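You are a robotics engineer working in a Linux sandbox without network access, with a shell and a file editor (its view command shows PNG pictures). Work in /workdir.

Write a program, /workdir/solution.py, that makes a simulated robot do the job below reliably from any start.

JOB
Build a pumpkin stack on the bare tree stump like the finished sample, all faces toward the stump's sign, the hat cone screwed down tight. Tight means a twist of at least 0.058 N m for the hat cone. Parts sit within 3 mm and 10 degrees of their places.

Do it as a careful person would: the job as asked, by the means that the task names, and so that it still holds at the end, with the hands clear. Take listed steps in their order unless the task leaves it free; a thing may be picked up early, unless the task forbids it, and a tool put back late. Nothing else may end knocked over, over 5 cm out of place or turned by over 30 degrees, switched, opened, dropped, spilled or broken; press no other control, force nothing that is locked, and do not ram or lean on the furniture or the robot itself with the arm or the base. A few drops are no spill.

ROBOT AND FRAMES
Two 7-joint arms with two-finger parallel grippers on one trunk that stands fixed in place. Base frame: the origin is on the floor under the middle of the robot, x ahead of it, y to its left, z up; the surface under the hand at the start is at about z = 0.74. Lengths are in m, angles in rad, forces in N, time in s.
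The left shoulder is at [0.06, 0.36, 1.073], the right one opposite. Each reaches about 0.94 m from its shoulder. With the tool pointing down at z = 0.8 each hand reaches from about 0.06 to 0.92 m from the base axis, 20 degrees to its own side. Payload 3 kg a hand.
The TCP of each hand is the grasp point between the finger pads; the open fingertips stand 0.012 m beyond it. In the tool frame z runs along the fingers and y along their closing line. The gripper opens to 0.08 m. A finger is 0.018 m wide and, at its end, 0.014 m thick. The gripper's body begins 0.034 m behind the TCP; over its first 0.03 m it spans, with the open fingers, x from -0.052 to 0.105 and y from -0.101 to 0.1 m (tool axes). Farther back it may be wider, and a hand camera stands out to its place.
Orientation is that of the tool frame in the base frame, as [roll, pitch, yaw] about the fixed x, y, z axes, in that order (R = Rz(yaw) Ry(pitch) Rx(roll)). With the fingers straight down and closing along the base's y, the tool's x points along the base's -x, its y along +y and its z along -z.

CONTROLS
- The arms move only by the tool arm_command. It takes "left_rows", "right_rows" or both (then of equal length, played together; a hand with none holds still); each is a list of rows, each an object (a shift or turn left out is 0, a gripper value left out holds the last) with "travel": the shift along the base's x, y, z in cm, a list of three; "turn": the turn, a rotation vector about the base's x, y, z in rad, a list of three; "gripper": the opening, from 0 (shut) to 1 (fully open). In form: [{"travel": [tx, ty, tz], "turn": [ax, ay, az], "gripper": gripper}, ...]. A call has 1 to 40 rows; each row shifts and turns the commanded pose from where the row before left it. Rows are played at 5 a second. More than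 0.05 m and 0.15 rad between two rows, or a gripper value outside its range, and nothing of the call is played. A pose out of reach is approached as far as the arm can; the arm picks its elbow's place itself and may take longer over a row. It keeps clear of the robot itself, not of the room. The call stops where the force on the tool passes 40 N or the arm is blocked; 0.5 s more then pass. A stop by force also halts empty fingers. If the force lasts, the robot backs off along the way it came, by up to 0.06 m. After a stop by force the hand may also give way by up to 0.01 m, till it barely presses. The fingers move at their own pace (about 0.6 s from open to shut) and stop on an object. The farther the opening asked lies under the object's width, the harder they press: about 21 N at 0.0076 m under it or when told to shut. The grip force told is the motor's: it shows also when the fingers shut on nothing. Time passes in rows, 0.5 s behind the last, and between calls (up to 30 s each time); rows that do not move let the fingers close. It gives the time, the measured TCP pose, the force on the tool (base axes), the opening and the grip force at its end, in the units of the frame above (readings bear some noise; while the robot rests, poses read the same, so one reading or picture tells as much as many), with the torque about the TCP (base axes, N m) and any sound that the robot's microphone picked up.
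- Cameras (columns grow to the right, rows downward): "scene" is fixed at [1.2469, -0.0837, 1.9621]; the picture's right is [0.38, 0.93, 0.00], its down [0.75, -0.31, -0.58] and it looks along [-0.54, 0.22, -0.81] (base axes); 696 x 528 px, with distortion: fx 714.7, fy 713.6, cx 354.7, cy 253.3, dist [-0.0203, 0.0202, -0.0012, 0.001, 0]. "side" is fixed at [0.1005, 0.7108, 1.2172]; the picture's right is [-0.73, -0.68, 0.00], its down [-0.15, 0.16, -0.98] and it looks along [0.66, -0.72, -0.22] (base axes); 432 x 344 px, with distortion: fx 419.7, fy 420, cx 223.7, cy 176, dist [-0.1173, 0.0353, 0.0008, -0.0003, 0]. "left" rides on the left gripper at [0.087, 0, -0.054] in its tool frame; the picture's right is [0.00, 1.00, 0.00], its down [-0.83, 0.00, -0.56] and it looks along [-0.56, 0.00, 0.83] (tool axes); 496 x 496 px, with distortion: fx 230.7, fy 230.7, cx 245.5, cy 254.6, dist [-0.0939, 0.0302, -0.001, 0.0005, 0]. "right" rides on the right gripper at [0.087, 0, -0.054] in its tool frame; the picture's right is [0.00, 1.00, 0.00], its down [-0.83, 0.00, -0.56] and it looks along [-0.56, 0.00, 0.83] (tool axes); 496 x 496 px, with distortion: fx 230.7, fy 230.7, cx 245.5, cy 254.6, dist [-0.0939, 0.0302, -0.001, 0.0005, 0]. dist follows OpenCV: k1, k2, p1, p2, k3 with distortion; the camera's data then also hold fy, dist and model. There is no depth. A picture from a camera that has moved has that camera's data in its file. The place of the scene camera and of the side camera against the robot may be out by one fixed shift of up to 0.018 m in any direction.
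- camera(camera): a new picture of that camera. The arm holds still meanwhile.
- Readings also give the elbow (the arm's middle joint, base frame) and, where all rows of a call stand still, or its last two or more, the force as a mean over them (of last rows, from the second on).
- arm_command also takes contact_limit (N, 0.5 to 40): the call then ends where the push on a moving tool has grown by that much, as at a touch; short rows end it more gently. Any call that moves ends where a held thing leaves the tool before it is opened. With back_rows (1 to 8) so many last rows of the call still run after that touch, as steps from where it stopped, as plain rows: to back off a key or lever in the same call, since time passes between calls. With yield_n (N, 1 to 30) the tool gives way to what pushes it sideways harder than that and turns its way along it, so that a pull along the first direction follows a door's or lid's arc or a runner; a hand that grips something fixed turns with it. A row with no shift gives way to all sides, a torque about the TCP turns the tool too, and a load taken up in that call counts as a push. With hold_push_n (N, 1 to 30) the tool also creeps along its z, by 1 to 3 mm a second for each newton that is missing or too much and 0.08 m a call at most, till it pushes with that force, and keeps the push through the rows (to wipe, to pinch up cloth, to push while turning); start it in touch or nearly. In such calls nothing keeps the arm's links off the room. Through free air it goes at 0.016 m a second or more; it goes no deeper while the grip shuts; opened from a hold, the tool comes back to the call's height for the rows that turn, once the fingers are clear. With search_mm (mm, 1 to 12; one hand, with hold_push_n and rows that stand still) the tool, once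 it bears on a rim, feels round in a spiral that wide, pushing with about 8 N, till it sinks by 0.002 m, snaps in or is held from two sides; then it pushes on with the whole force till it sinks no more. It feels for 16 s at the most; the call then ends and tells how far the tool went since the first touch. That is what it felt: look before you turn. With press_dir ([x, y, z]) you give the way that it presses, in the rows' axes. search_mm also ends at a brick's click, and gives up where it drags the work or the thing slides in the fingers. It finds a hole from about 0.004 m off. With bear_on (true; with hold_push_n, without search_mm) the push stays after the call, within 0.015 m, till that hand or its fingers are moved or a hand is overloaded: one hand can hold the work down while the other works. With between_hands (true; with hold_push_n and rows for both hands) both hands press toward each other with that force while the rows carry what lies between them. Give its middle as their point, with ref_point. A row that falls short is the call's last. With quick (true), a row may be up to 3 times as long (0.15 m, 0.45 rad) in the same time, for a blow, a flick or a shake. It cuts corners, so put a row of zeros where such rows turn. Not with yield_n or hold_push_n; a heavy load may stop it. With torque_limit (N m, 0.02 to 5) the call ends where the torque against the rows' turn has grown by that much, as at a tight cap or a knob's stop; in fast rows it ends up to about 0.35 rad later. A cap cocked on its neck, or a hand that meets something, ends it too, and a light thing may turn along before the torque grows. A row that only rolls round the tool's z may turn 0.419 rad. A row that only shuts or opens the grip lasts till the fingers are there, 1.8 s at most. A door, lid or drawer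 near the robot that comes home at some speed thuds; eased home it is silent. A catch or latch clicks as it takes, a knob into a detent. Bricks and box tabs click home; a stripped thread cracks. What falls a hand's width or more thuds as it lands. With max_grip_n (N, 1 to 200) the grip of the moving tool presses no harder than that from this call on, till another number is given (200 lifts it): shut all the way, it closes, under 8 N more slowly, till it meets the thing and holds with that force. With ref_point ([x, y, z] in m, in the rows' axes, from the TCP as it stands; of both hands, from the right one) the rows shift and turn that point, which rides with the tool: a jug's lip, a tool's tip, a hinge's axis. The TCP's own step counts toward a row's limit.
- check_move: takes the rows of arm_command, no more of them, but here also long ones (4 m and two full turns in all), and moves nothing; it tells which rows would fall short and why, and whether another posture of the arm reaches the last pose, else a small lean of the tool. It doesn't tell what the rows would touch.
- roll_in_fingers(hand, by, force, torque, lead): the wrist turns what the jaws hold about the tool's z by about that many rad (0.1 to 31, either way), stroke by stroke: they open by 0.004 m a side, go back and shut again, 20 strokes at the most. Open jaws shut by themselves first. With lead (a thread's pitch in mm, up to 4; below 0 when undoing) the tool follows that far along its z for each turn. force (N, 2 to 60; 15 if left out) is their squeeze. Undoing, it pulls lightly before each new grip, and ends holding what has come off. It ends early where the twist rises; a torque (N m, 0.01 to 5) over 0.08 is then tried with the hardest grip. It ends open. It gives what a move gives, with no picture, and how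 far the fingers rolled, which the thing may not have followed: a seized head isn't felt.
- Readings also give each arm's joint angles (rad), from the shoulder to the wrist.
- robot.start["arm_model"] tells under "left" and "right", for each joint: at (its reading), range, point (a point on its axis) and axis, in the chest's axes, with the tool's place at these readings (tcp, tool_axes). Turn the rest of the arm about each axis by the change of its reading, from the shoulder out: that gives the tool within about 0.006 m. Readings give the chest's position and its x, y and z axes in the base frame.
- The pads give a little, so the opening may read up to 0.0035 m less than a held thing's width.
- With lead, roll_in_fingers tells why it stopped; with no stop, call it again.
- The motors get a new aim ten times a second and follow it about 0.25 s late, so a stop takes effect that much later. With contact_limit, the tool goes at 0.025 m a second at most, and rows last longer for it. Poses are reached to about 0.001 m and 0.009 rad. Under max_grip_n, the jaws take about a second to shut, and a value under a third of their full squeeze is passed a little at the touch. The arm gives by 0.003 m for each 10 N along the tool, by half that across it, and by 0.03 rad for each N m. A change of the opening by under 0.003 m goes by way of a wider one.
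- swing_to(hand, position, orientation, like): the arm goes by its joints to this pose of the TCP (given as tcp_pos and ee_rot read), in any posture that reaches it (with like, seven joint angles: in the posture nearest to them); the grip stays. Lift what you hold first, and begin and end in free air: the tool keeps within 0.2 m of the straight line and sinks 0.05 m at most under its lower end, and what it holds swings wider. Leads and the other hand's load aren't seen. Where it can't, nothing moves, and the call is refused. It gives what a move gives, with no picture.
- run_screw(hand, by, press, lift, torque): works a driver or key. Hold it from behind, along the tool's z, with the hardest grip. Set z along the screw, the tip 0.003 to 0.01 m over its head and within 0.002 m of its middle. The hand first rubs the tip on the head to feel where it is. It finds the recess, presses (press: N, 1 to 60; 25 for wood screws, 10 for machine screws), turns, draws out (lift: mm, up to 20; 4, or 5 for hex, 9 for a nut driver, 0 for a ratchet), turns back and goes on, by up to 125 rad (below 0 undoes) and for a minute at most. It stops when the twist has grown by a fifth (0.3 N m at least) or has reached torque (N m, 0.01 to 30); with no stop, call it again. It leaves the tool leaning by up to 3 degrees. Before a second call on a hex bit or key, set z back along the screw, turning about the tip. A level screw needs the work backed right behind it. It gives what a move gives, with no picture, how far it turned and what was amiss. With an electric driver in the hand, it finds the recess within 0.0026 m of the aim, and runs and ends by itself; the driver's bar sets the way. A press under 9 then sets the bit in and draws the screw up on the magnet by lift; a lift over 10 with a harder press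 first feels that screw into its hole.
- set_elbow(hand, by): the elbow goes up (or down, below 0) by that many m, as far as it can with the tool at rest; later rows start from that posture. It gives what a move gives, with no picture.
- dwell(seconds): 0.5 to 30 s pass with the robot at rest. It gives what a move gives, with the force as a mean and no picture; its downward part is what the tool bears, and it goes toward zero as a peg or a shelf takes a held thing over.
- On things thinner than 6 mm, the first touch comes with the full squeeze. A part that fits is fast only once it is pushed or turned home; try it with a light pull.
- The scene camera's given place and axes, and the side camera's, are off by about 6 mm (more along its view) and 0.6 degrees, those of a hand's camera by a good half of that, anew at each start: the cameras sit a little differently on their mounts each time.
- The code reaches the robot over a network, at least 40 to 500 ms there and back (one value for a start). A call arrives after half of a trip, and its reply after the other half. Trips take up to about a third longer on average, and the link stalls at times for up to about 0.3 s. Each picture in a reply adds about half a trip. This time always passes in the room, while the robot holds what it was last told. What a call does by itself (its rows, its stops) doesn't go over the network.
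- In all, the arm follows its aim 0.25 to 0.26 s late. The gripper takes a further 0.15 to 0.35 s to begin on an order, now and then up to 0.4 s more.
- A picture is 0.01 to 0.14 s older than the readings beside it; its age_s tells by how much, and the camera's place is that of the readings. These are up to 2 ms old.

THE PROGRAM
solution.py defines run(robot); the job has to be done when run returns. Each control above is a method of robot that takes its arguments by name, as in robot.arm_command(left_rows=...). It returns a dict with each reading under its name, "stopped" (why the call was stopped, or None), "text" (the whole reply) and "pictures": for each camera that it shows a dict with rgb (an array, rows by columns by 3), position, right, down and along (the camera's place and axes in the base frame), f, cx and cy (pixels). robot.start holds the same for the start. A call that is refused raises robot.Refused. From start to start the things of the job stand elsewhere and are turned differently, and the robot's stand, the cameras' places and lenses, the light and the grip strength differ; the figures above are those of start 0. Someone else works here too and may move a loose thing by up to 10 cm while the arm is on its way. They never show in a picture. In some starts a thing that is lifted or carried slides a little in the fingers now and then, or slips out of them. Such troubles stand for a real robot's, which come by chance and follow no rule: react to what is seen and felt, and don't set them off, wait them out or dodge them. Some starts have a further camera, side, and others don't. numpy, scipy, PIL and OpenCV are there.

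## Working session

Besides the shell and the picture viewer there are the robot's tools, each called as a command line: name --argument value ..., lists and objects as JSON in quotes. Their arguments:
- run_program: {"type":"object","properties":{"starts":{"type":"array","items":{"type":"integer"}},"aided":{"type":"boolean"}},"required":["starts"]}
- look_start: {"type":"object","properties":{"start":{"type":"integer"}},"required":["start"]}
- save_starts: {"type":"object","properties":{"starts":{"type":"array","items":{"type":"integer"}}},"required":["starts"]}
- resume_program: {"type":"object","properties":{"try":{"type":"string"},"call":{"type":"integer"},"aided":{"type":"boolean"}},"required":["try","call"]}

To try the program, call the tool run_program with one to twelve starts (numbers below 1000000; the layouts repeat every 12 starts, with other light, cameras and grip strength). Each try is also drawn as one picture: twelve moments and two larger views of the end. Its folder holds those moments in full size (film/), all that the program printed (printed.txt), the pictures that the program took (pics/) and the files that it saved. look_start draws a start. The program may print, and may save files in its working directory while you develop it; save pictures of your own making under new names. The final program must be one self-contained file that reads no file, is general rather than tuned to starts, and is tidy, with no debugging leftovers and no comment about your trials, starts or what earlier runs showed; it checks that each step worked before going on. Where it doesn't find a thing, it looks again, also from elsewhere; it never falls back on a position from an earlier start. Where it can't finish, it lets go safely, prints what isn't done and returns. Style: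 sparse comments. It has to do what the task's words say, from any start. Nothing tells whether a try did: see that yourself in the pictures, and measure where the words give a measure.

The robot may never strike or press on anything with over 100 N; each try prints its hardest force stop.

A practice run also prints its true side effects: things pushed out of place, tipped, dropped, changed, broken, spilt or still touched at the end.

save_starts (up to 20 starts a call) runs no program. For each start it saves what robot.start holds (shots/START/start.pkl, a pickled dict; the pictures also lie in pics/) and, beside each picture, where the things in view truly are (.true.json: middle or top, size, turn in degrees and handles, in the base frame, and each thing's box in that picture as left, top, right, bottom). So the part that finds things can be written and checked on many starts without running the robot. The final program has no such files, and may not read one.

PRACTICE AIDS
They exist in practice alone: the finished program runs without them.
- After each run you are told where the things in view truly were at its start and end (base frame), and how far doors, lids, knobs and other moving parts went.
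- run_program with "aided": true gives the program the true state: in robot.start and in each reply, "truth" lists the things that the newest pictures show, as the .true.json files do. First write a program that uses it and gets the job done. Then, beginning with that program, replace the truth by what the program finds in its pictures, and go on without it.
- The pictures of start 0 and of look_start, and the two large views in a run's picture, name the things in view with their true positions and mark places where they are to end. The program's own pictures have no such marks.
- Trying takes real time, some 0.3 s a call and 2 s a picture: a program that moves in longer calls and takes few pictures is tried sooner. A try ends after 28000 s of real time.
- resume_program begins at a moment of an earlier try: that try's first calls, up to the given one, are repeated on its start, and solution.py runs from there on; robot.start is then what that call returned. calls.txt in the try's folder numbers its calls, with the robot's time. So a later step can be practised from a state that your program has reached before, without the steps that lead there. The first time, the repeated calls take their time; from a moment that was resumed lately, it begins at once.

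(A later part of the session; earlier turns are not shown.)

```bash
cd /workdir; cat src/g_job.py
```

```text
DOWN = [0, 0, -1]
BEAR_DOWN = {"hold_push_n": 12, "press_dir": DOWN}
TIGHT = 2 * 0.058
THREAD_PITCH, THREAD_LENGTH = 0.001, 0.0045
ATTEMPTS = 18


def park(arm):
    arm.move(arm.unwind([*(arm.shoulder + [0.3, 0.1 * arm.shoulder[1], 0.18]), np.pi, 0]))


class Job:
    def __init__(self, robot):
        self.robot, self.scene, self.mount = robot, Scene(), np.zeros(6)
        self.arms = [Arm(robot, "left"), Arm(robot, "right")]
        self.arm = self.plan = self.hold = self.view = None
        self.done = []

    @property
    def load(self):
        return min(sum(thing.radius for thing in self.scene.held), 0.028)

    def picture(self, camera):
        return self.robot.camera(camera=camera)["pictures"][camera]

    def snap(self):
        self.view = View(self.picture(self.arm.side), self.mount, self.arm.frame(), self.arm.read("width"))
        return self.view

    def look(self):
        view = self.snap()
        for thing in self.scene.held:
            thing.frame = view.tool @ self.hold
        self.scene.track(view)

    def go(self, pose, *without):
        """Cross over everything, see that the way down is still free, and come down with a light touch."""
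        arm, plan, width = self.arm, self.plan, self.arm.read("width")
        descent = plan.ascent(pose)[::-1]
        depth = descent[0, 2] - pose[2]
        if not arm.move(*plan.route(descent[0], width, self.load), step=0.02 if self.load else 0.04):
            raise Setback("the arm was stopped on its way")
        if depth > 0.06:
            self.look()
            if plan.access(pose[None], width, plan.obstacles(*without), self.load)[0] < GAP / 3:
                raise Setback("the way down is no longer free")
        if depth > 0 and not arm.move(*descent[1:], pose, step=0.005, contact_limit=5):
            raise Setback("the hand met something on its way down")

    def overview(self, turn):
        centre, lean = self.scene.centre, 0.25 if turn else -0.15
        outward = bearing(centre - self.arm.shoulder)
        at = centre + 0.33 * UP - (0.04 if turn else 0.13) * heading(outward)
        return self.arm.drawn_in(self.arm.unwind([*at, outward + np.pi + self.arm.mirror * turn, lean]))

    def survey(self):
        scene = self.scene
        room = grid(np.arange(0.2, 1.1, 0.005), np.arange(-0.8, 0.8, 0.005), [self.arms[0].shoulder[2] - 0.22])
        if not scene.find_roughly([View(self.robot.start["pictures"]["scene"])], room):
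            for arm in self.arms:
                park(arm)
            if not scene.find_roughly([View(self.picture(camera)) for camera in self.robot.start["pictures"]], room):
                raise Setback("the parts are nowhere to be seen")
        self.arm, idle = sorted(self.arms, key=lambda arm: norm(arm.shoulder - scene.centre))
        park(idle)
        self.arm.move(self.arm.drawn_in(raised(self.arm.pose, max(scene.centre[2] + 0.3 - self.arm.pose[2], 0))))
        views, shoulders = [], np.array([arm.shoulder for arm in self.arms])
        for turn in (0, -1.3, 1.3, 0.6, -0.6, 0):
            self.arm.move(*self.arm.drawn_in(np.linspace(self.arm.pose, self.overview(turn), 6)[1:]))
            views.append(self.snap())
            if scene.find_roughly(views[-2:], patch(scene.centre, 0.33)) and len(views) > 2 and scene.find_sample(views):
                break
        else:
            raise Setback("the sample is nowhere to be seen")
        scene.centre += (scene.sample.frame.at - scene.centre) / 3
        for _ in range(2):
            scene.find_table(views, shoulders)
        for view in views:
            scene.track(view)
        scene.calibrate()
        scene.find_table(views, shoulders)
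        self.plan = Planner(self.arm, scene)

    def find(self, thing):
        turns = iter((0.1, 1.3, -1.3, 0, 2.6))
        while not thing.views:
            turn = next(turns, None)
            if turn is None:
                raise Setback(f"the {thing.name} is nowhere to be seen")
            self.go(self.overview(turn))
            self.look()
            if not thing.views:
                self.scene.lose(thing)
        self.scene.refine(thing)

    def look_at(self, things, bearings, weights):
        """Look at the first thing's sides, with the other things in the picture too."""
        thing, eye = things[0], self.view.tool.inverse() @ self.view.eye
        out = heading(thing.frame.yaw + np.asarray(bearings))
        points = thing.frame.at + 0.95 * thing.radius * out + 0.6 * thing.height * UP
        pose = self.plan.viewpoint(eye, things, points, unit(out + 0.15 * UP), weights, self.arm.read("width"), self.load)
        self.go(self.overview(0) if pose is None else pose)
        self.look()

    def study(self, thing, looks):
        """Find the thing and look at the sides not yet seen until its front is known."""
        self.find(thing)
        for _ in range(looks):
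            if thing.front_known and len(thing.views) > thing.fallen:
                break
            sides, bulk = ROUND[::30], self.scene.bulk(thing)
            out = heading(thing.frame.yaw + sides)
            points = thing.frame.at + thing.radius * out + UP * thing.height / 2
            seen = sum(sharpness(view.eye.at, points, out) * view.sees(points, bulk) for view in thing.views)
            self.look_at([thing], sides, np.exp(-8 * seen))
            self.find(thing)

    def study_stump(self):
        self.study(self.scene.stump, 6)
        if not self.scene.stump.front_known:
            raise Setback("the stump's sign is nowhere to be seen")

    def pick(self, thing, grasp):
        arm, scene = self.arm, self.scene
        planned, state = thing.frame, (thing.tilt, thing.front_known, thing.top_known)
        if abs(arm.read("width") - jaw_width(thing)) > 0.004:
            arm.open(jaw_width(thing))
        self.go(arm.drawn_in(raised(grasp, 0.05)), thing)
        self.look()
        if self.view not in thing.views or norm(thing.frame.at - planned.at) > 0.01:
            raise Setback(f"the {thing.name} is not where it was")
        scene.refine(thing)
        scene.calibrate()
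        turn = wrap(thing.frame.yaw - planned.yaw, TAU / (4 if thing.tilt else len(thing.twins)))
        if state != (thing.tilt, thing.front_known, thing.top_known) or abs(turn) > 0.3:
            raise Setback(f"the {thing.name} lies otherwise than it seemed")
        grasp = grasp + np.r_[thing.frame.at - planned.at, 0, 0]
        if self.plan.clearance(grasp, jaw_width(thing), self.plan.obstacles(thing)) < GAP / 3:
            raise Setback(f"the way to the {thing.name} is no longer free")
        if not arm.settle(grasp, 0.03):
            raise Setback(f"the hand met something at the {thing.name}")
        thing.views = []
        if not arm.shut_on(thing.grip_width):
            raise Setback(f"the fingers missed the {thing.name}")
        self.hold = arm.frame().inverse() @ thing.frame
        self.hold.at[1] -= self.hold.outer(UP * thing.grip_height)[1]
        scene.assign(thing, scene.held)
        thing.fallen = bool(thing.tilt) or not thing.top_known

    def holding_at(self, frame):
        return self.arm.unwind(pose_of(frame @ self.hold.inverse()))

    def let_go(self, thing, group):
        self.scene.assign(thing, group)
        self.arm.open(jaw_width(thing))
        self.arm.move(*self.plan.ascent(self.arm.pose), step=0.02)

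    def set_down(self, thing, place):
        arm, low = self.arm, self.holding_at(place)
        if thing is self.scene.stump:
            arm.move(raised(arm.pose, 0.012), step=0.004)
            arm.move(raised(low, 0.012), step=0.005, contact_limit=6)
        else:
            self.go(arm.drawn_in(raised(low, 0.015)))
        arm.move(raised(arm.pose, low[2] - 0.001 - arm.pose[2]), step=0.003, contact_limit=4)
        thing.frame = Frame([*(arm.frame() @ self.hold).at[:2], self.scene.centre[2]], place.axes)
        self.let_go(thing, self.scene.loose)

    def roll_upright(self, part):
        """Set the part down with the hand leaning over; the brim is also rolled on like a wheel."""
        arm, way = self.arm, 1.7 * part.radius * (part is self.scene.brim)
        start, end = self.plan.rolling_way(part, way)
        self.go(raised(start, 0.025))
        arm.move(raised(start, -0.014), step=0.003, contact_limit=3)
        if way:
            arm.squeeze(7)
            arm.move(arm.pose + end - start, step=0.002, hold_push_n=5, press_dir=DOWN)
        self.let_go(part, self.scene.loose)
        self.scene.lose(part)

    def line_up(self, part):
        """Bring the part over the post; return the pose that would hold it at its seat."""
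        stump, arrived = self.scene.stump, None
        for _ in range(5):
            self.study_stump()
            poses = np.array([self.holding_at(stump.frame @ Frame(UP * part.seat).facing(twin)) for twin in part.twins])
            if arrived is not None and (abs(poses - arrived) < [0.006] * 3 + [0.2] * 2).all(1).any():
                return poses[np.argmin(norm(poses - arrived))]
            costs = self.plan.threading_cost(part, poses) + 0.1 * abs(poses[:, 3] - self.arm.pose[3])
            if not np.isfinite(costs).any():
                break
            arrived = poses[np.argmin(costs)]
            self.go(self.arm.drawn_in(raised(arrived, STUD_TOP + 0.025 - part.seat)))
            self.look()
            hold, middle = in_hand(part, self.view, self.hold), UP * part.height / 2
            if 0.002 < norm(hold.outer(middle) - self.hold.outer(middle)) < 0.015:
                self.hold = hold
        self.put_away(part)
        raise Setback(f"the {part.name} cannot be brought over the post in this grip")

    def put_away(self, thing):
        thing.frame = self.arm.frame() @ self.hold
        places = self.plan.places(thing, self.holding_at(thing.frame.facing(thing.frame.yaw)))
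        if not places:
            raise Setback(f"there is no room to set the {thing.name} down")
        self.set_down(thing, places[0])

    def thread(self, part):
        arm, scene = self.arm, self.scene
        seated = self.line_up(part)
        bottom = max(scene.centre[2] + STUD_TOP - FINGER_DEPTH, seated[2])
        entered = seated[2] + (THREAD_LENGTH + 0.002 if part is scene.cone else POST_TOP - 0.005 - part.seat)
        scene.stump.views = []
        arm.settle(raised(seated, STUD_TOP + 0.003 - part.seat))
        for twist in (0, 0.05, -0.1, 0.15, -0.2):
            if twist:
                arm.move(arm.pose + [0, 0, 0.002, twist, 0], step=0.002, contact_limit=5)
            arm.move(raised(arm.pose, bottom - arm.pose[2]), step=0.003, contact_limit=3)
            if arm.pose[2] > entered:
                arm.play([STILL] * 3, hold_push_n=4, search_mm=3, press_dir=DOWN)
            if arm.pose[2] < entered:
                break
        else:
            self.put_away(part)
            scene.lose(part)
            raise Setback(f"the {part.name} does not go onto the post")
        arm.move(raised(arm.pose, min(bottom - arm.pose[2], 0)), step=0.003, contact_limit=4)
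        self.look()
        if not scene.stump.views or norm((scene.stump.frame.at - arm.pose[:3])[:2]) > 0.025:
            raise Setback(f"the stump is no longer under the {part.name}")
        self.let_go(part, scene.built)

    def inspect(self, part, highest=0.003):
        """Look whether the part sits at its seat; if it is not on the stack, it counts as lost."""
        scene = self.scene
        part.lay(0)
        scene.assign(part, scene.built)
        for side in (0, 1.2, -1.2):
            part.frame = scene.stump.frame @ Frame(UP * part.seat)
            self.look_at([part, scene.stump], side + np.array([-0.5, 0, 0.5]), 1)
            self.find(scene.stump)
            if -0.008 < scene.height_off_seat(part, self.view) < highest:
                return True
        scene.lose(part)
        return False

    def tighten(self, end):
        """Turn on in small steps, since a fast turn overstates the twist."""
        arm, twists = self.arm, [0] * 5
        arm.play([STILL] * 8, bear_on=True, **BEAR_DOWN)
        while np.mean(twists[-5:]) < TIGHT and arm.pose[3] > end[3] and len(twists) < 45:
            twists.append(arm.twist(0.02))
        return np.mean(twists[-5:]) >= TIGHT

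    def turn_cone(self, end):
        arm = self.arm
        for _ in range(4):
            if arm.pose[3] < end[3] or arm.move(np.r_[arm.pose[:3], end[3:]], torque_limit=TIGHT, **BEAR_DOWN):
                break
            if self.tighten(end):
                return True
        return False

    def screw(self):
        arm, stump, cone = self.arm, self.scene.stump, self.scene.cone
        planned = self.plan.stroke()
        arm.open(jaw_width(cone))
        self.go(arm.drawn_in(raised(planned[0], 0.05)), stump)
        self.look()
        self.find(stump)
        shift = stump.frame.at[:2] - planned[0, :2]
        if norm(shift) > 0.01 or norm(arm.pose[3:] - planned[0, 3:]) > 0.05:
            raise Setback("the stump is not where it was")
        start, end = planned + [*shift, THREAD_LENGTH + 0.0005, 0, 0]
        stump.views = []
        for sunk in np.arange(0, 1.8 * THREAD_LENGTH, THREAD_PITCH * (start[3] - end[3]) / TAU):
            if not arm.settle(raised(start, -min(sunk, THREAD_LENGTH - 0.001))) and arm.pose[2] > start[2] + 0.004:
                raise Setback("the hand met something at the hat cone")
            if not arm.shut_on(cone.grip_width):
                raise Setback("the fingers missed the hat cone")
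            tight = self.turn_cone(end)
            arm.open(jaw_width(cone))
            arm.move(raised(arm.pose, 0.018))
            if tight:
                return
            arm.move(np.r_[arm.pose[:3], start[3:]])
        raise Setback("the hat cone does not tighten")

    def advance(self, part):
        """Take the next step with the part; True once it is seen to be in its place."""
        scene = self.scene
        if part in scene.loose and part.fallen and not part.frame:
            self.go(self.overview(-0.6))
            self.look()
        if part in scene.built or part.fallen and not part.frame:
            if self.inspect(part, 0.003 + THREAD_LENGTH * (part is scene.cone)):
                if part is scene.cone:
                    self.screw()
                    return self.inspect(part)
                return True
        if part in scene.loose:
            self.study_stump()
            self.study(part, 4)
            self.study_stump()
            grasp = self.plan.grasp(part, for_use=True) if part.front_known else None
            if grasp is None:
                thing, grasp, place = self.plan.make_way(part)
                self.pick(thing, grasp)
                self.set_down(thing, place)
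                return False
            self.pick(part, grasp)
        if part.tilt:
            self.roll_upright(part)
        else:
            self.thread(part)
        return False

    def recover(self, part=None):
        """Get the hand free and high, with nothing in it but the part, and look the table over."""
        arm, scene = self.arm, self.scene
        if scene.held and not arm.gripped:
            scene.lose(scene.held[0])
        if scene.held and part not in scene.held:
            self.put_away(scene.held[0])
        if not scene.held:
            arm.open(arm.read("width") + 0.016)
        self.go(self.overview(0.1))
        self.look()

    def place(self, part):
        troubled = False
        for _ in range(ATTEMPTS):
            try:
                if troubled:
                    self.recover(part)
                troubled = False
                if self.advance(part):
                    return
            except Setback as setback:
                print(f"Setback: {setback}.")
                troubled = True
        raise Setback(f"the {part.name} could not be put in its place")

    def build(self):
        self.survey()
        for part in self.scene.parts:
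            self.place(part)
            if not self.scene.faces_sign(part, self.view):
                raise Setback(f"the {part.name} does not face the sign")
            self.done.append(part)

    def withdraw(self):
        for thing in list(self.scene.held):
            if self.arm.gripped:
                self.put_away(thing)
        if self.arm.gripped:
            self.arm.open(self.arm.read("width") + 0.02)
        self.arm.move(*self.plan.ascent(self.arm.pose), step=0.02)
        self.go(self.overview(0))


def run(robot):
    job = Job(robot)
    try:
        job.build()
    except Setback as setback:
        missing = ", ".join(part.name for part in job.scene.parts if part not in job.done)
        print(f"Not done: {missing} ({setback}).")
    try:
        if job.plan:
            job.withdraw()
    except Setback as setback:
        print(f"The hand could not withdraw fully: {setback}.")
```

```bash
cd /workdir; cat src/z_debug.py; cat mk.sh res.py show.sh; cat dev/lib.py dev/t19.py; ls dev runs | head -150 | tr '\n' ' '
```

```text
import pickle, traceback, time
_run = run
_AM = {'left': {'at': [0.0651, -0.61313, 0.07138, 2.30785, 0.04136, 1.44566, 0.11833], 'range': [[-2.86234, 2.86234], [-1.72788, 1.72788], [-2.86234, 2.86234], [0.10472, 3.03687], [-2.86234, 2.86234], [-0.57596, 3.12414], [-3.64774, 2.07694]], 'point': [[0.06, 0.36, 0.0], [0.06, 0.36, 0.0], [-0.1214, 0.3718, 0.2584], [-0.0547, 0.3616, 0.3058], [0.3335, 0.312, 0.3397], [0.3335, 0.312, 0.3397], [0.4209, 0.3016, 0.2327]], 'axis': [[0.0, 0.0, -1.0], [0.0651, 0.9979, 0.0], [0.5742, -0.0375, -0.8179], [0.1232, 0.9915, 0.041], [-0.9853, 0.1172, 0.1247], [0.1181, 0.993, 0.0], [-0.0001, 0.0, 1.0]], 'slides': [False, False, False, False, False, False, False], 'tcp': [0.4209, 0.3016, 0.1327], 'tool_axes':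 [[-1.0, 0.0001, -0.0001], [0.0001, 1.0, 0.0], [0.0001, 0.0, -1.0]]}, 'right': {'at': [0.31835, 0.27105, 0.06754, 1.53572, -0.01868, 1.33535, 0.38781], 'range': [[-2.86234, 2.86234], [-1.72788, 1.72788], [-2.86234, 2.86234], [0.10472, 3.03687], [-2.86234, 2.86234], [-0.57596, 3.12414], [-3.64774, 2.07694]], 'point': [[0.06, -0.36, 0.0], [0.06, -0.36, 0.0], [0.1404, -0.3335, 0.3045], [0.214, -0.3034, 0.2824], [0.578, -0.1564, 0.273], [0.578, -0.1564, 0.273], [0.6595, -0.1231, 0.166]], 'axis': [[0.0, 0.0, 1.0], [-0.313, 0.9498, 0.0], [0.2544, 0.0838, 0.9635], [-0.3741, 0.9272, 0.0181], [0.9002, 0.3677, -0.2333], [-0.3781, 0.9258, 0.0], [0.0, 0.0, -1.0]], 'slides': [False, False, False, False, False, False, False], 'tcp': [0.6595, -0.1231, 0.066], 'tool_axes': [[-1.0, 0.0, 0.0], [0.0, 1.0, 0.0], [0.0, 0.0, -1.0]]}}
_N = {'bare tree stump':'stump','large pumpkin head':'orange','middle pumpkin head':'green','small pumpkin head':'purple','hat brim':'brim','hat cone':'cone','finished sample stack':'sample'}
def _n(t): return t.name.replace('hat ','').split()[0]
class _Spy:
    def __init__(s, r): s.r=r; s.log=[]; s.T={}; s.t=0; s.f=open('notes.txt','w'); s.n=0; s.job=None
    def note(s,*a): print(f'[{s.n} {s.t:.0f}s]',*a,file=s.f,flush=True)
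    def __getattr__(s, k):
        v=getattr(s.r,k)
        if k in('start','Refused'): return v
        def call(**kw):
            s.n+=1
            r=v(**kw); j=s.job; s.t=r.get('clock',s.t)
            s.T.update({_N[x['name']]:x for x in r.get('truth',[]) if x['name'] in _N})
            e=dict(n=s.n,k=k,kw=kw,r=r)
            if k=='camera' and j and j.arm and kw['camera']==j.arm.side:
                e.update(state=j.arm.state,mount=j.mount.copy(),held=[_n(t) for t in j.scene.held],built=[_n(t) for t in j.scene.built],hold=j.hold and (j.hold.at.copy(),j.hold.axes),level=j.scene.centre[2],frames={_n(t):t.frame and (t.frame.at,t.frame.axes) for t in [j.scene.stump,j.scene.sample]+j.scene.parts},sides=j.scene.sides,wall=j.scene.wall,centre=j.scene.centre.copy())
            s.log.append(e)
            if k!='camera' and (r['stopped'] or 'hold_push_n' in kw or 'reach' in r['text'] or 'sound' in r['text'].lower()):
                side=j.arm.side if j.arm else 'left'
                s.note('  call',{a:b for a,b in kw.items() if 'rows' not in a and a!='press_dir'},'z',r[side+'_tcp_pos'][2],'F',r[side+'_force'],'M',r[side+'_moment'][2],'|',r['stopped'],'|',r['text'].split('clock')[0][:300].replace('\n',' '),[l for l in r['text'].split('\n') if 'sound' in l.lower()])
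            return r
        return call
def _err(spy,t):
    x=spy.T.get(_n(t))
    if not t.frame: return f'{_n(t)} none'
    if not x: return f'{_n(t)} {t.frame.at.round(4)} {np.degrees(t.frame.yaw):.1f} tilt {np.degrees(t.tilt):.0f} {t.front_known} v{len(t.views)}'
    c=t.frame.outer(UP*(.079 if t.name=='stump' else t.height/2))
    return f"{_n(t)} err {((c-x['centre'])*1e3).round(1)} yaw {np.degrees(wrap(t.frame.yaw-np.radians(x['yaw']-90),TAU/len(t.twins))):.1f} tilt {np.degrees(t.tilt):.0f}/{x['tilt']} {t.front_known} {t.top_known if t.tilt else ''} v{len(t.views)}"
def run(robot):
    np.set_printoptions(suppress=True,precision=4,linewidth=200,legacy='1.25')
    spy=_Spy(robot)
    def wrapm(c,name,after=None,before=True):
        f=getattr(c,name,None)
        if f is None: return
        def g(self,*a,**k):
            if c is Job: spy.job=self
            if before: spy.note(name,*[getattr(x,'name',x.at if isinstance(x,Frame) else x) for x in a])
            o=f(self,*a,**k)
            if after: after(self,o,*a)
            return o
        setattr(c,name,g)
    for n in ('survey','pick','set_down','thread','inspect','screw','recover','place','roll_upright','tighten','put_away','withdraw'): wrapm(Job,n)
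    wrapm(Job,'let_go',lambda j,o,*a:spy.note('let_go'),False)
    wrapm(Job,'look',lambda j,o:spy.note('  look',j.arm.pose.round(2),*[_err(spy,t)+f' w {j.arm.read("width")} hold {j.hold.at}' for t in j.scene.held],''.join(_n(t)[0] if t.views else _n(t)[0].upper() for t in j.scene.loose if not t.views or t.views==[j.view])),False)
    wrapm(Scene,'refine',lambda s,o,t:spy.note('    ',_err(spy,t)),False)
    wrapm(Scene,'height_off_seat',lambda s,o,t,v:spy.note('     seat',_n(t),round(o*1e3,1),'paint',round(v.paint_share(t,t.frame.at,t.frame.axes,60),2)),False)
    wrapm(Scene,'find_sample',lambda s,o,v:spy.note('     find_sample',o),False)
    wrapm(Arm,'twist',lambda s,o,a:print(f'{o*100:.0f}',end=' ',file=spy.f),False)
    wrapm(Arm,'settle',lambda s,o,g,*a:spy.note('     settle',o,((s.unwind(pose_of(s.frame()))-g)*1e3).round(1)),False)
    wrapm(Scene,'calibrate',lambda s,o:spy.note('    cal',(spy.job.mount*1e3).round(1),s.centre),False)
    wrapm(Setback,'__init__',lambda s,o,*a:spy.note('SETBACK',*a),False)
    ih=globals()['in_hand']
    def ih2(p,v,h):
        o=ih(p,v,h); c=UP*p.height/2
        spy.note('     in_hand',((o.outer(c)-h.outer(c))*1e3).round(1),np.degrees(Rot.from_matrix(o.axes@h.axes.T).as_rotvec()).round(1),_err(spy,p)); return o
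    globals()['in_hand']=ih2
    globals()['note']=spy.note
    if robot.start['clock']>0:
        spy.start=dict(robot.start,arm_model=_AM,pictures=spy.camera(camera='scene')['pictures']); spy.start.setdefault('chest position',[0,0,1.073])
        def resumed(j,o):
            sc=j.scene
            for p in list(sc.parts):
                x=spy.T.get(_n(p))
                if x and x['centre'][2]>.925: sc.assign(p,sc.built); j.done.append(p)
                elif not x or x['tilt']>15: sc.lose(p); j.todo=p
            spy.note({k:(x['centre'],x['yaw'],x['tilt']) for k,x in spy.T.items()})
            j.go(j.overview(0.1)); j.look()
            j.place(j.todo); raise Setback('test done')
        wrapm(Job,'survey',resumed,False)
    try: _run(spy)
    except BaseException: spy.note(traceback.format_exc()); print(traceback.format_exc()[-500:])
    print('t',round(spy.t),'calls',spy.n,'cpu',round(time.process_time()))
    pickle.dump(spy.log,open('log.pkl','wb'))
cd /workdir; cat src/[a-y]_*.py > solution.py; [ "$1" = final ] || cat src/z_debug.py >> solution.py; python -m py_compile solution.py; wc -l solution.py
import pickle,sys,glob,re,numpy as np
for d in sorted(glob.glob(f'/workdir/runs/{sys.argv[1]}_*'),key=lambda d:int(d.split('start')[1])):
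    N=open(d+'/notes.txt').read()
    print(d.split('/')[-1],'search',N.count('search_mm'),'seat',re.findall(r'seat \w+ (\S+)',N),'tighten',N.count('] tighten'),'set_down',re.findall(r'set_down (\w+)',N),re.findall(r'\[(\d+) \S+ SETBACK (.{0,40})',N),'CRASH' if 'Trace' in N else '')
    for m in re.findall(r'\n((?:-?\d+ )+)\[',N): print('    ',m)
# usage: show.sh run [pattern]
sed -E 's/; the commanded pose is now the measured one//g; s/\| stopped in row [0-9]+ \((left|right) hand\): ([^|]*)\|.*/| \2/' runs/$1/notes.txt | grep -E "${2:-.}" | cut -c1-${3:-190}
import glob
for _f in sorted(glob.glob('/workdir/src/[a-y]_*.py')): exec(compile(open(_f).read(),_f,'exec'))
from data import load,NAMES
from common import truth,start,sheet,pickle
np.set_printoptions(suppress=True,linewidth=200)
def hview(l,mount):
    side,p=list(l[1].items())[0]; S=l[3]
    return View(p,mount,Frame(S[side+'_tcp_pos'],Rot.from_euler('xyz',S[side+'_ee_rot']).as_matrix()),S[side+'_width'])
def logs(pat):
    for d in sorted(glob.glob(f'/workdir/runs/{pat}/log.pkl')):
        yield d.split('/')[-2],pickle.load(open(d,'rb'))
def eview(e):
    side=e['kw']['camera']; S=e['state']
    return View(e['r']['pictures'][side],e['mount'].copy(),Frame(S[side+'_tcp_pos'],Rot.from_euler('xyz',S[side+'_ee_rot']).as_matrix()),S[side+'_width'])
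def etruth(e): return {NAMES[x['name']]:x for x in e['r'].get('truth',[]) if x['name'] in NAMES}
def short(t): return t.name.replace('hat ','').split()[0]
def tscene(e,T=None):
    """scene from truth"""
    T=T or etruth(e); sc=Scene()
    for t in list(sc.loose)+[sc.sample]:
        x=T.get(short(t))
        if x: t.frame=Frame(np.array(x['centre'])-UP*{'stump':.079,'sample':.099}.get(t.name,t.height/2)).facing(np.radians(x['yaw']-90))
        if short(t) in e['held']: sc.assign(t,sc.held)
        if short(t) in e['built']: sc.assign(t,sc.built)
    return sc
class FakeRobot:
    def __init__(s,side,state=None):
        s.start=dict(start(0))
        if state: s.start.update({k:v for k,v in state.items() if k.startswith(side)})
def escene(e):
    sc=Scene(); v=eview(e)
    for t in list(sc.loose)+[sc.sample]:
        f=e['frames'][short(t)]; t.frame=f and Frame(*f); t.front_known=True
        if short(t) in e['held']: sc.assign(t,sc.held); t.frame=v.tool@Frame(*e['hold'])
        if short(t) in e['built']: sc.assign(t,sc.built)
    sc.sides,sc.wall,sc.centre=e['sides'],e['wall'],e['centre'].copy()
    sp=patch(sc.centre,0.3); sc.spots=sp[sc.margin(sp)>0]
    side=e['kw']['camera']; arm=Arm(FakeRobot(side,e['state']),side)
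    return sc,v,Planner(arm,sc)
from lib import *
import os
if not os.path.exists('surv.pkl'):
    out=[]
    for pat in ('011*','012*','013*','014*','015*'):
      for name,L in logs(pat):
        es=[e for e in L if 'frames' in e]; k=[i for i,e in enumerate(es) if e.get('sides') is not None]
        if k: out.append((name,es[:k[0]+1]))
    pickle.dump(out,open('surv.pkl','wb'))
for name,es in pickle.load(open('surv.pkl','rb')):
    e=es[-1]; s=e['sides']; sc,v,P=escene(e); views=[eview(x) for x in es[:-1]]
    for v in views: v.mount=e['mount']
    sc.centre[:2]+=(sc.sample.frame.at-sc.centre)[:2]/4
    for _ in range(3): sc.find_table(views,np.array([[.06,.36,1.073],[.06,-.36,1.073]]))
    n=sc.sides
    print(name,len(views),(s[:2,3]+s[2:,3]).round(3),(n[:2,3]+n[2:,3]).round(3),np.degrees(bearing(n[0,:3])).round(),sc.centre[:2].round(3),np.degrees(bearing(sc.wall[:3])).round())
dev: a.png b.png c.png col.py common.py data.py e1.py ed.py head.py lay.pkl lib.py m1.txt m2.txt mc.py mc2.py mc3.py motion.py mounts008.pkl moves.py mv2.py o.png o5.txt proto.py proto2.py skins.pkl surv.pkl t1.py t10.py t11.py t12.py t13.py t13b.py t14.pkl t14.py t15.py t16.py t17.py t18.py t19.py t2.py t20.py t21.pkl t21.py t22.py t23.py t3.py t4.py t5.py t6.py t7.py t8.py t9.py tt.pkl tw.py v1.py v2.py v3.py v4.py v5.py v6.py v7.py wrist.py x_drop.py x_roll.py  runs: 002_start3 003_start3 004_start3 005_start3 006_start0 006_start1 006_start10 006_start11 006_start2 006_start3 006_start4 006_start5 006_start6 006_start7 006_start8 006_start9 007_start0 007_start3 007_start8 008_start0 008_start1 008_start10 008_start11 008_start2 008_start3 008_start4 008_start5 008_start6 008_start7 008_start8 008_start9 009_start2 010_start2 011_start14 011_start15 011_start16 011_start17 011_start19 011_start23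 012_start24 012_start25 012_start26 012_start27 012_start28 012_start29 012_start30 012_start31 012_start32 012_start33 012_start34 012_start35 013_start36 013_start37 013_start38 013_start39 013_start40 013_start41 013_start42 013_start43 013_start44 013_start45 013_start46 013_start47 014_start2 014_start5 015_start2 015_start3 015_start5 015_start6 016_start0 016_start11 016_start2 016_start4 016_start5 016_start8 017_start10 018_start17 019_start38 020_start48 020_start49 020_start50 020_start51 020_start52 
```

```bash
cd /workdir/dev; rm -f surv.pkl; sed -i "s/'014\*','015\*')/'014*','015*','020*')/" t19.py; time python t19.py | awk '{printf "%s | ", $0; if (NR%2==0) print ""}'; cd ..; bash show.sh 020_start54 | head -40
```

```text
012_start24 3 [0.392 0.392] [0.388 0.388] 46.0 [0.767 0.272] 46.0 | 012_start25 3 [0.388 0.388] [0.388 0.388] 44.0 [0.767 0.271] 44.0 | 
012_start26 3 [0.388 0.392] [0.388 0.388] 0.0 [ 0.585 -0.351] 0.0 | 012_start27 3 [0.392 0.388] [0.388 0.392] 88.0 [ 0.635 -0.35 ] -2.0 | 
012_start28 3 [0.392 0.384] [0.388 0.388] 46.0 [0.731 0.235] 46.0 | 012_start29 3 [0.392 0.392] [0.392 0.392] 0.0 [ 0.585 -0.299] 0.0 | 
012_start30 3 [0.408 0.388] [0.388 0.388] 44.0 [0.767 0.273] 44.0 | 012_start31 3 [0.388 0.388] [0.388 0.388] 44.0 [0.73  0.234] 44.0 | 
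012_start32 3 [0.388 0.388] [0.388 0.388] 44.0 [0.801 0.307] 44.0 | 012_start33 3 [0.396 0.388] [0.392 0.388] 46.0 [0.732 0.309] 46.0 | 
012_start34 3 [0.412 0.444] [0.388 0.384] 0.0 [ 0.634 -0.301] 0.0 | 012_start35 3 [0.388 0.388] [0.388 0.388] 0.0 [ 0.587 -0.299] 0.0 | 
013_start36 3 [0.388 0.388] [0.388 0.388] 44.0 [0.767 0.273] 44.0 | 013_start37 3 [0.388 0.388] [0.388 0.388] 46.0 [0.766 0.271] 46.0 | 
013_start38 3 [0.388 0.388] [0.388 0.388] 0.0 [ 0.583 -0.35 ] 0.0 | 013_start39 3 [0.392 0.444] [0.392 0.388] 0.0 [ 0.635 -0.352] 0.0 | 
013_start40 3 [0.388 0.388] [0.392 0.392] 46.0 [0.731 0.236] 46.0 | 013_start41 3 [0.416 0.392] [0.388 0.388] 0.0 [ 0.585 -0.302] 0.0 | 
013_start42 3 [0.412 0.384] [0.388 0.388] 46.0 [0.766 0.273] 46.0 | 013_start43 3 [0.392 0.388] [0.388 0.388] 46.0 [0.731 0.237] 46.0 | 
013_start44 3 [0.388 0.388] [0.388 0.388] 46.0 [0.801 0.306] 46.0 | 013_start45 3 [0.392 0.392] [0.392 0.392] 44.0 [0.732 0.306] 44.0 | 
013_start46 3 [0.388 0.388] [0.388 0.384] 0.0 [ 0.636 -0.301] 0.0 | 013_start47 3 [0.388 0.388] [0.388 0.388] 0.0 [ 0.587 -0.299] 0.0 | 
014_start2 3 [0.388 0.448] [0.388 0.388] 0.0 [ 0.584 -0.351] 0.0 | 014_start5 3 [0.388 0.444] [0.388 0.388] 88.0 [ 0.584 -0.3  ] -2.0 | 
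015_start2 3 [0.388 0.448] [0.388 0.388] 0.0 [ 0.584 -0.351] 0.0 | 015_start3 3 [0.396 0.444] [0.396 0.388] 0.0 [ 0.635 -0.35 ] 0.0 | 
015_start5 3 [0.388 0.444] [0.388 0.388] 0.0 [ 0.586 -0.3  ] 0.0 | 015_start6 3 [0.388 0.384] [0.388 0.388] 44.0 [0.765 0.273] 44.0 | 
020_start48 3 [0.388 0.388] [0.388 0.384] 46.0 [0.766 0.272] 46.0 | 020_start49 3 [0.388 0.388] [0.388 0.388] 46.0 [0.766 0.273] 46.0 | 
020_start50 3 [0.392 0.392] [0.388 0.388] 0.0 [ 0.587 -0.349] 0.0 | 020_start51 3 [0.388 0.384] [0.388 0.388] 88.0 [ 0.634 -0.349] -2.0 | 
020_start52 3 [0.388 0.388] [0.388 0.388] 44.0 [0.731 0.236] 44.0 | 020_start53 3 [0.388 0.388] [0.388 0.388] 0.0 [ 0.587 -0.3  ] 0.0 | 
020_start54 3 [0.384 0.216] [0.388 0.212] 46.0 [0.825 0.21 ] 46.0 | 020_start55 3 [0.388 0.392] [0.388 0.388] 44.0 [0.731 0.236] 44.0 | 
020_start56 3 [0.384 0.388] [0.384 0.388] 46.0 [0.802 0.307] 46.0 | 020_start57 3 [0.388 0.388] [0.392 0.388] 44.0 [0.731 0.307] 44.0 | 
020_start58 3 [0.388 0.388] [0.388 0.388] 0.0 [ 0.635 -0.3  ] 0.0 | 020_start59 3 [0.388 0.388] [0.388 0.388] 0.0 [ 0.585 -0.299] 0.0 | 
[0 0s] survey
[8 17s]      find_sample True
[8 17s]     cal [-1.7  1.1  1.5 -1.2  0.3 -1.3] [0.8294 0.2127 0.8803]
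[8 17s] place orange pumpkin
[8 17s]      stump err [-0.6 -0.2  0.3] yaw -171.0 tilt 0/0 False  v3
[10 24s]   look [ 0.76  0.24  1.13  1.49 -0.17] GP
[12 30s]   look [ 0.76  0.24  1.03  1.48 -0.17] GP
[12 30s]      stump err [-0.7  0.   0.3] yaw -171.0 tilt 0/0 False  v5
[14 36s]   look [0.5  0.15 1.13 3.07 0.01] GP
[16 43s]   look [0.5  0.15 1.   3.07 0.01] GP
[16 43s]      stump err [-0.7  0.   0.3] yaw -0.4 tilt 0/0 True  v7
[16 43s]      orange err [-0.6  0.1  0.3] yaw -0.3 tilt 0/0 True  v7
[16 43s]      stump err [-0.7 -0.   0.3] yaw -0.5 tilt 0/0 True  v7
[16 43s] pick orange pumpkin [0.8354 0.2281 0.9023 1.6581 0.    ]
[18 48s]   look [ 0.8   0.23  1.13  1.66 -0.  ] GP
[21 58s]   look [ 0.84  0.23  0.95  1.66 -0.  ] GP
[21 58s]      orange err [-1.1  0.   0.3] yaw 0.0 tilt 0/0 True  v9
[21 58s]     cal [-1.1  0.7  2.1 -1.7 -1.7  0.5] [0.8266 0.2128 0.8801]
[25 65s]      settle True [ 0.1  0.4 -0.2 -3.1  0. ]
[26 67s] thread orange pumpkin
[26 67s]      stump err [-0.8  0.   0.1] yaw -0.6 tilt 0/0 True  v8
[29 76s]   look [ 0.63  0.16  1.08  2.94 -0.  ] orange err [-0.1  0.  -0. ] yaw -0.6 tilt 0/0 True  v0 w 0.0543 hold [-0.0004 -0.      0.0217] GP
[29 76s]      in_hand [0.2 0.  0.1] [0.  1.9 0.5] orange err [-0.3  0.1 -0.1] yaw -1.0 tilt 0/0 True  v0
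[29 76s]      stump err [-0.8  0.   0.1] yaw -0.6 tilt 0/0 True  v9
[33 81s]      settle True [ 0.2  0.1  0.   2.3 -3. ]
[36 86s]   look [ 0.63  0.16  1.01  2.94 -0.  ] orange err [-0.8  0.3  0.2] yaw -0.6 tilt 0/0 True  v0 w 0.0543 hold [-0.0004 -0.      0.0217] sGP
[38 91s] let_go
[38 91s] inspect orange pumpkin 0.003
[40 95s]   look [ 0.51  0.18  1.13  2.76 -0.1 ] GP
[42 99s]   look [ 0.51  0.18  1.06  2.76 -0.1 ] GP
[42 99s]      stump err [-0.5  0.1  0.1] yaw -0.4 tilt 0/0 True  v3
[42 99s]      seat orange 0.3 paint 0.98
[42 99s] place green pumpkin
[42 99s]      stump err [-0.6  0.1  0.1] yaw -0.4 tilt 0/0 True  v3
[44 104s]   look [0.7  0.24 1.21 2.85 0.25] GP
[46 108s]   look [0.74 0.23 1.21 1.66 0.25] PG
[48 115s]   look [0.74 0.23 1.21 4.25 0.25] PG
[50 120s]   look [ 0.7   0.24  1.21  2.95 -0.15] PG
[52 127s]   look [0.79 0.22 1.21 0.35 0.25] PBG
[52 127s] SETBACK the green pumpkin is nowhere to be seen
real	0m30.741s
user	0m26.006s
sys	0m4.706s
```

```bash
cd /workdir/dev; cat v1.py; python v1.py 020_start54 4 6 8 50
```

```text
from lib import *
import sys
run=sys.argv[1]; ns=[int(a) for a in sys.argv[2:]]
for name,L in logs(run):
    ims=[]
    for e in L:
        if e['k']=='camera' and e['n'] in ns:
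            im=e['r']['pictures'][e['kw']['camera']]['rgb'].copy()
            cv2.putText(im,str(e['n']),(5,20),0,0.7,(255,0,0),2)
            ims.append(im)
            print(e['n'],{k:(x['centre'],x['yaw'],x['tilt']) for k,x in etruth(e).items()})
    sheet(ims,min(3,len(ims)),'/workdir/dev/o.png')
4 {'stump': ([0.629, 0.159, 0.959], -99.0, 0), 'orange': ([0.836, 0.228, 0.9], -173.0, 0), 'green': ([0.668, 0.369, 0.897], -135.0, 0), 'purple': ([0.704, 0.268, 0.894], 20.0, 0), 'brim': ([0.782, 0.112, 0.887], 104.0, 0), 'cone': ([0.922, 0.301, 0.905], 116.0, 0), 'sample': ([0.799, 0.41, 0.979], -45.0, 0)}
6 {'stump': ([0.629, 0.159, 0.959], -99.0, 0), 'orange': ([0.836, 0.228, 0.9], -173.0, 0), 'green': ([0.668, 0.369, 0.897], -135.0, 0), 'purple': ([0.704, 0.268, 0.894], 20.0, 0), 'brim': ([0.782, 0.112, 0.887], 104.0, 0), 'cone': ([0.922, 0.301, 0.905], 116.0, 0), 'sample': ([0.799, 0.41, 0.979], -45.0, 0)}
8 {'stump': ([0.629, 0.159, 0.959], -99.0, 0), 'orange': ([0.836, 0.228, 0.9], -173.0, 0), 'green': ([0.668, 0.369, 0.897], -135.0, 0), 'purple': ([0.704, 0.268, 0.894], 20.0, 0), 'brim': ([0.782, 0.112, 0.887], 104.0, 0), 'cone': ([0.922, 0.301, 0.905], 116.0, 0), 'sample': ([0.799, 0.41, 0.979], -45.0, 0)}
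50 {'stump': ([0.629, 0.159, 0.959], -99.0, 0), 'orange': ([0.63, 0.159, 0.93], -100.0, 0), 'green': ([0.668, 0.369, 0.897], -135.0, 0), 'purple': ([0.704, 0.268, 0.894], 20.0, 0), 'brim': ([0.782, 0.112, 0.887], 104.0, 0), 'cone': ([0.922, 0.301, 0.905], 116.0, 0), 'sample': ([0.799, 0.41, 0.979], -45.0, 0)}
```

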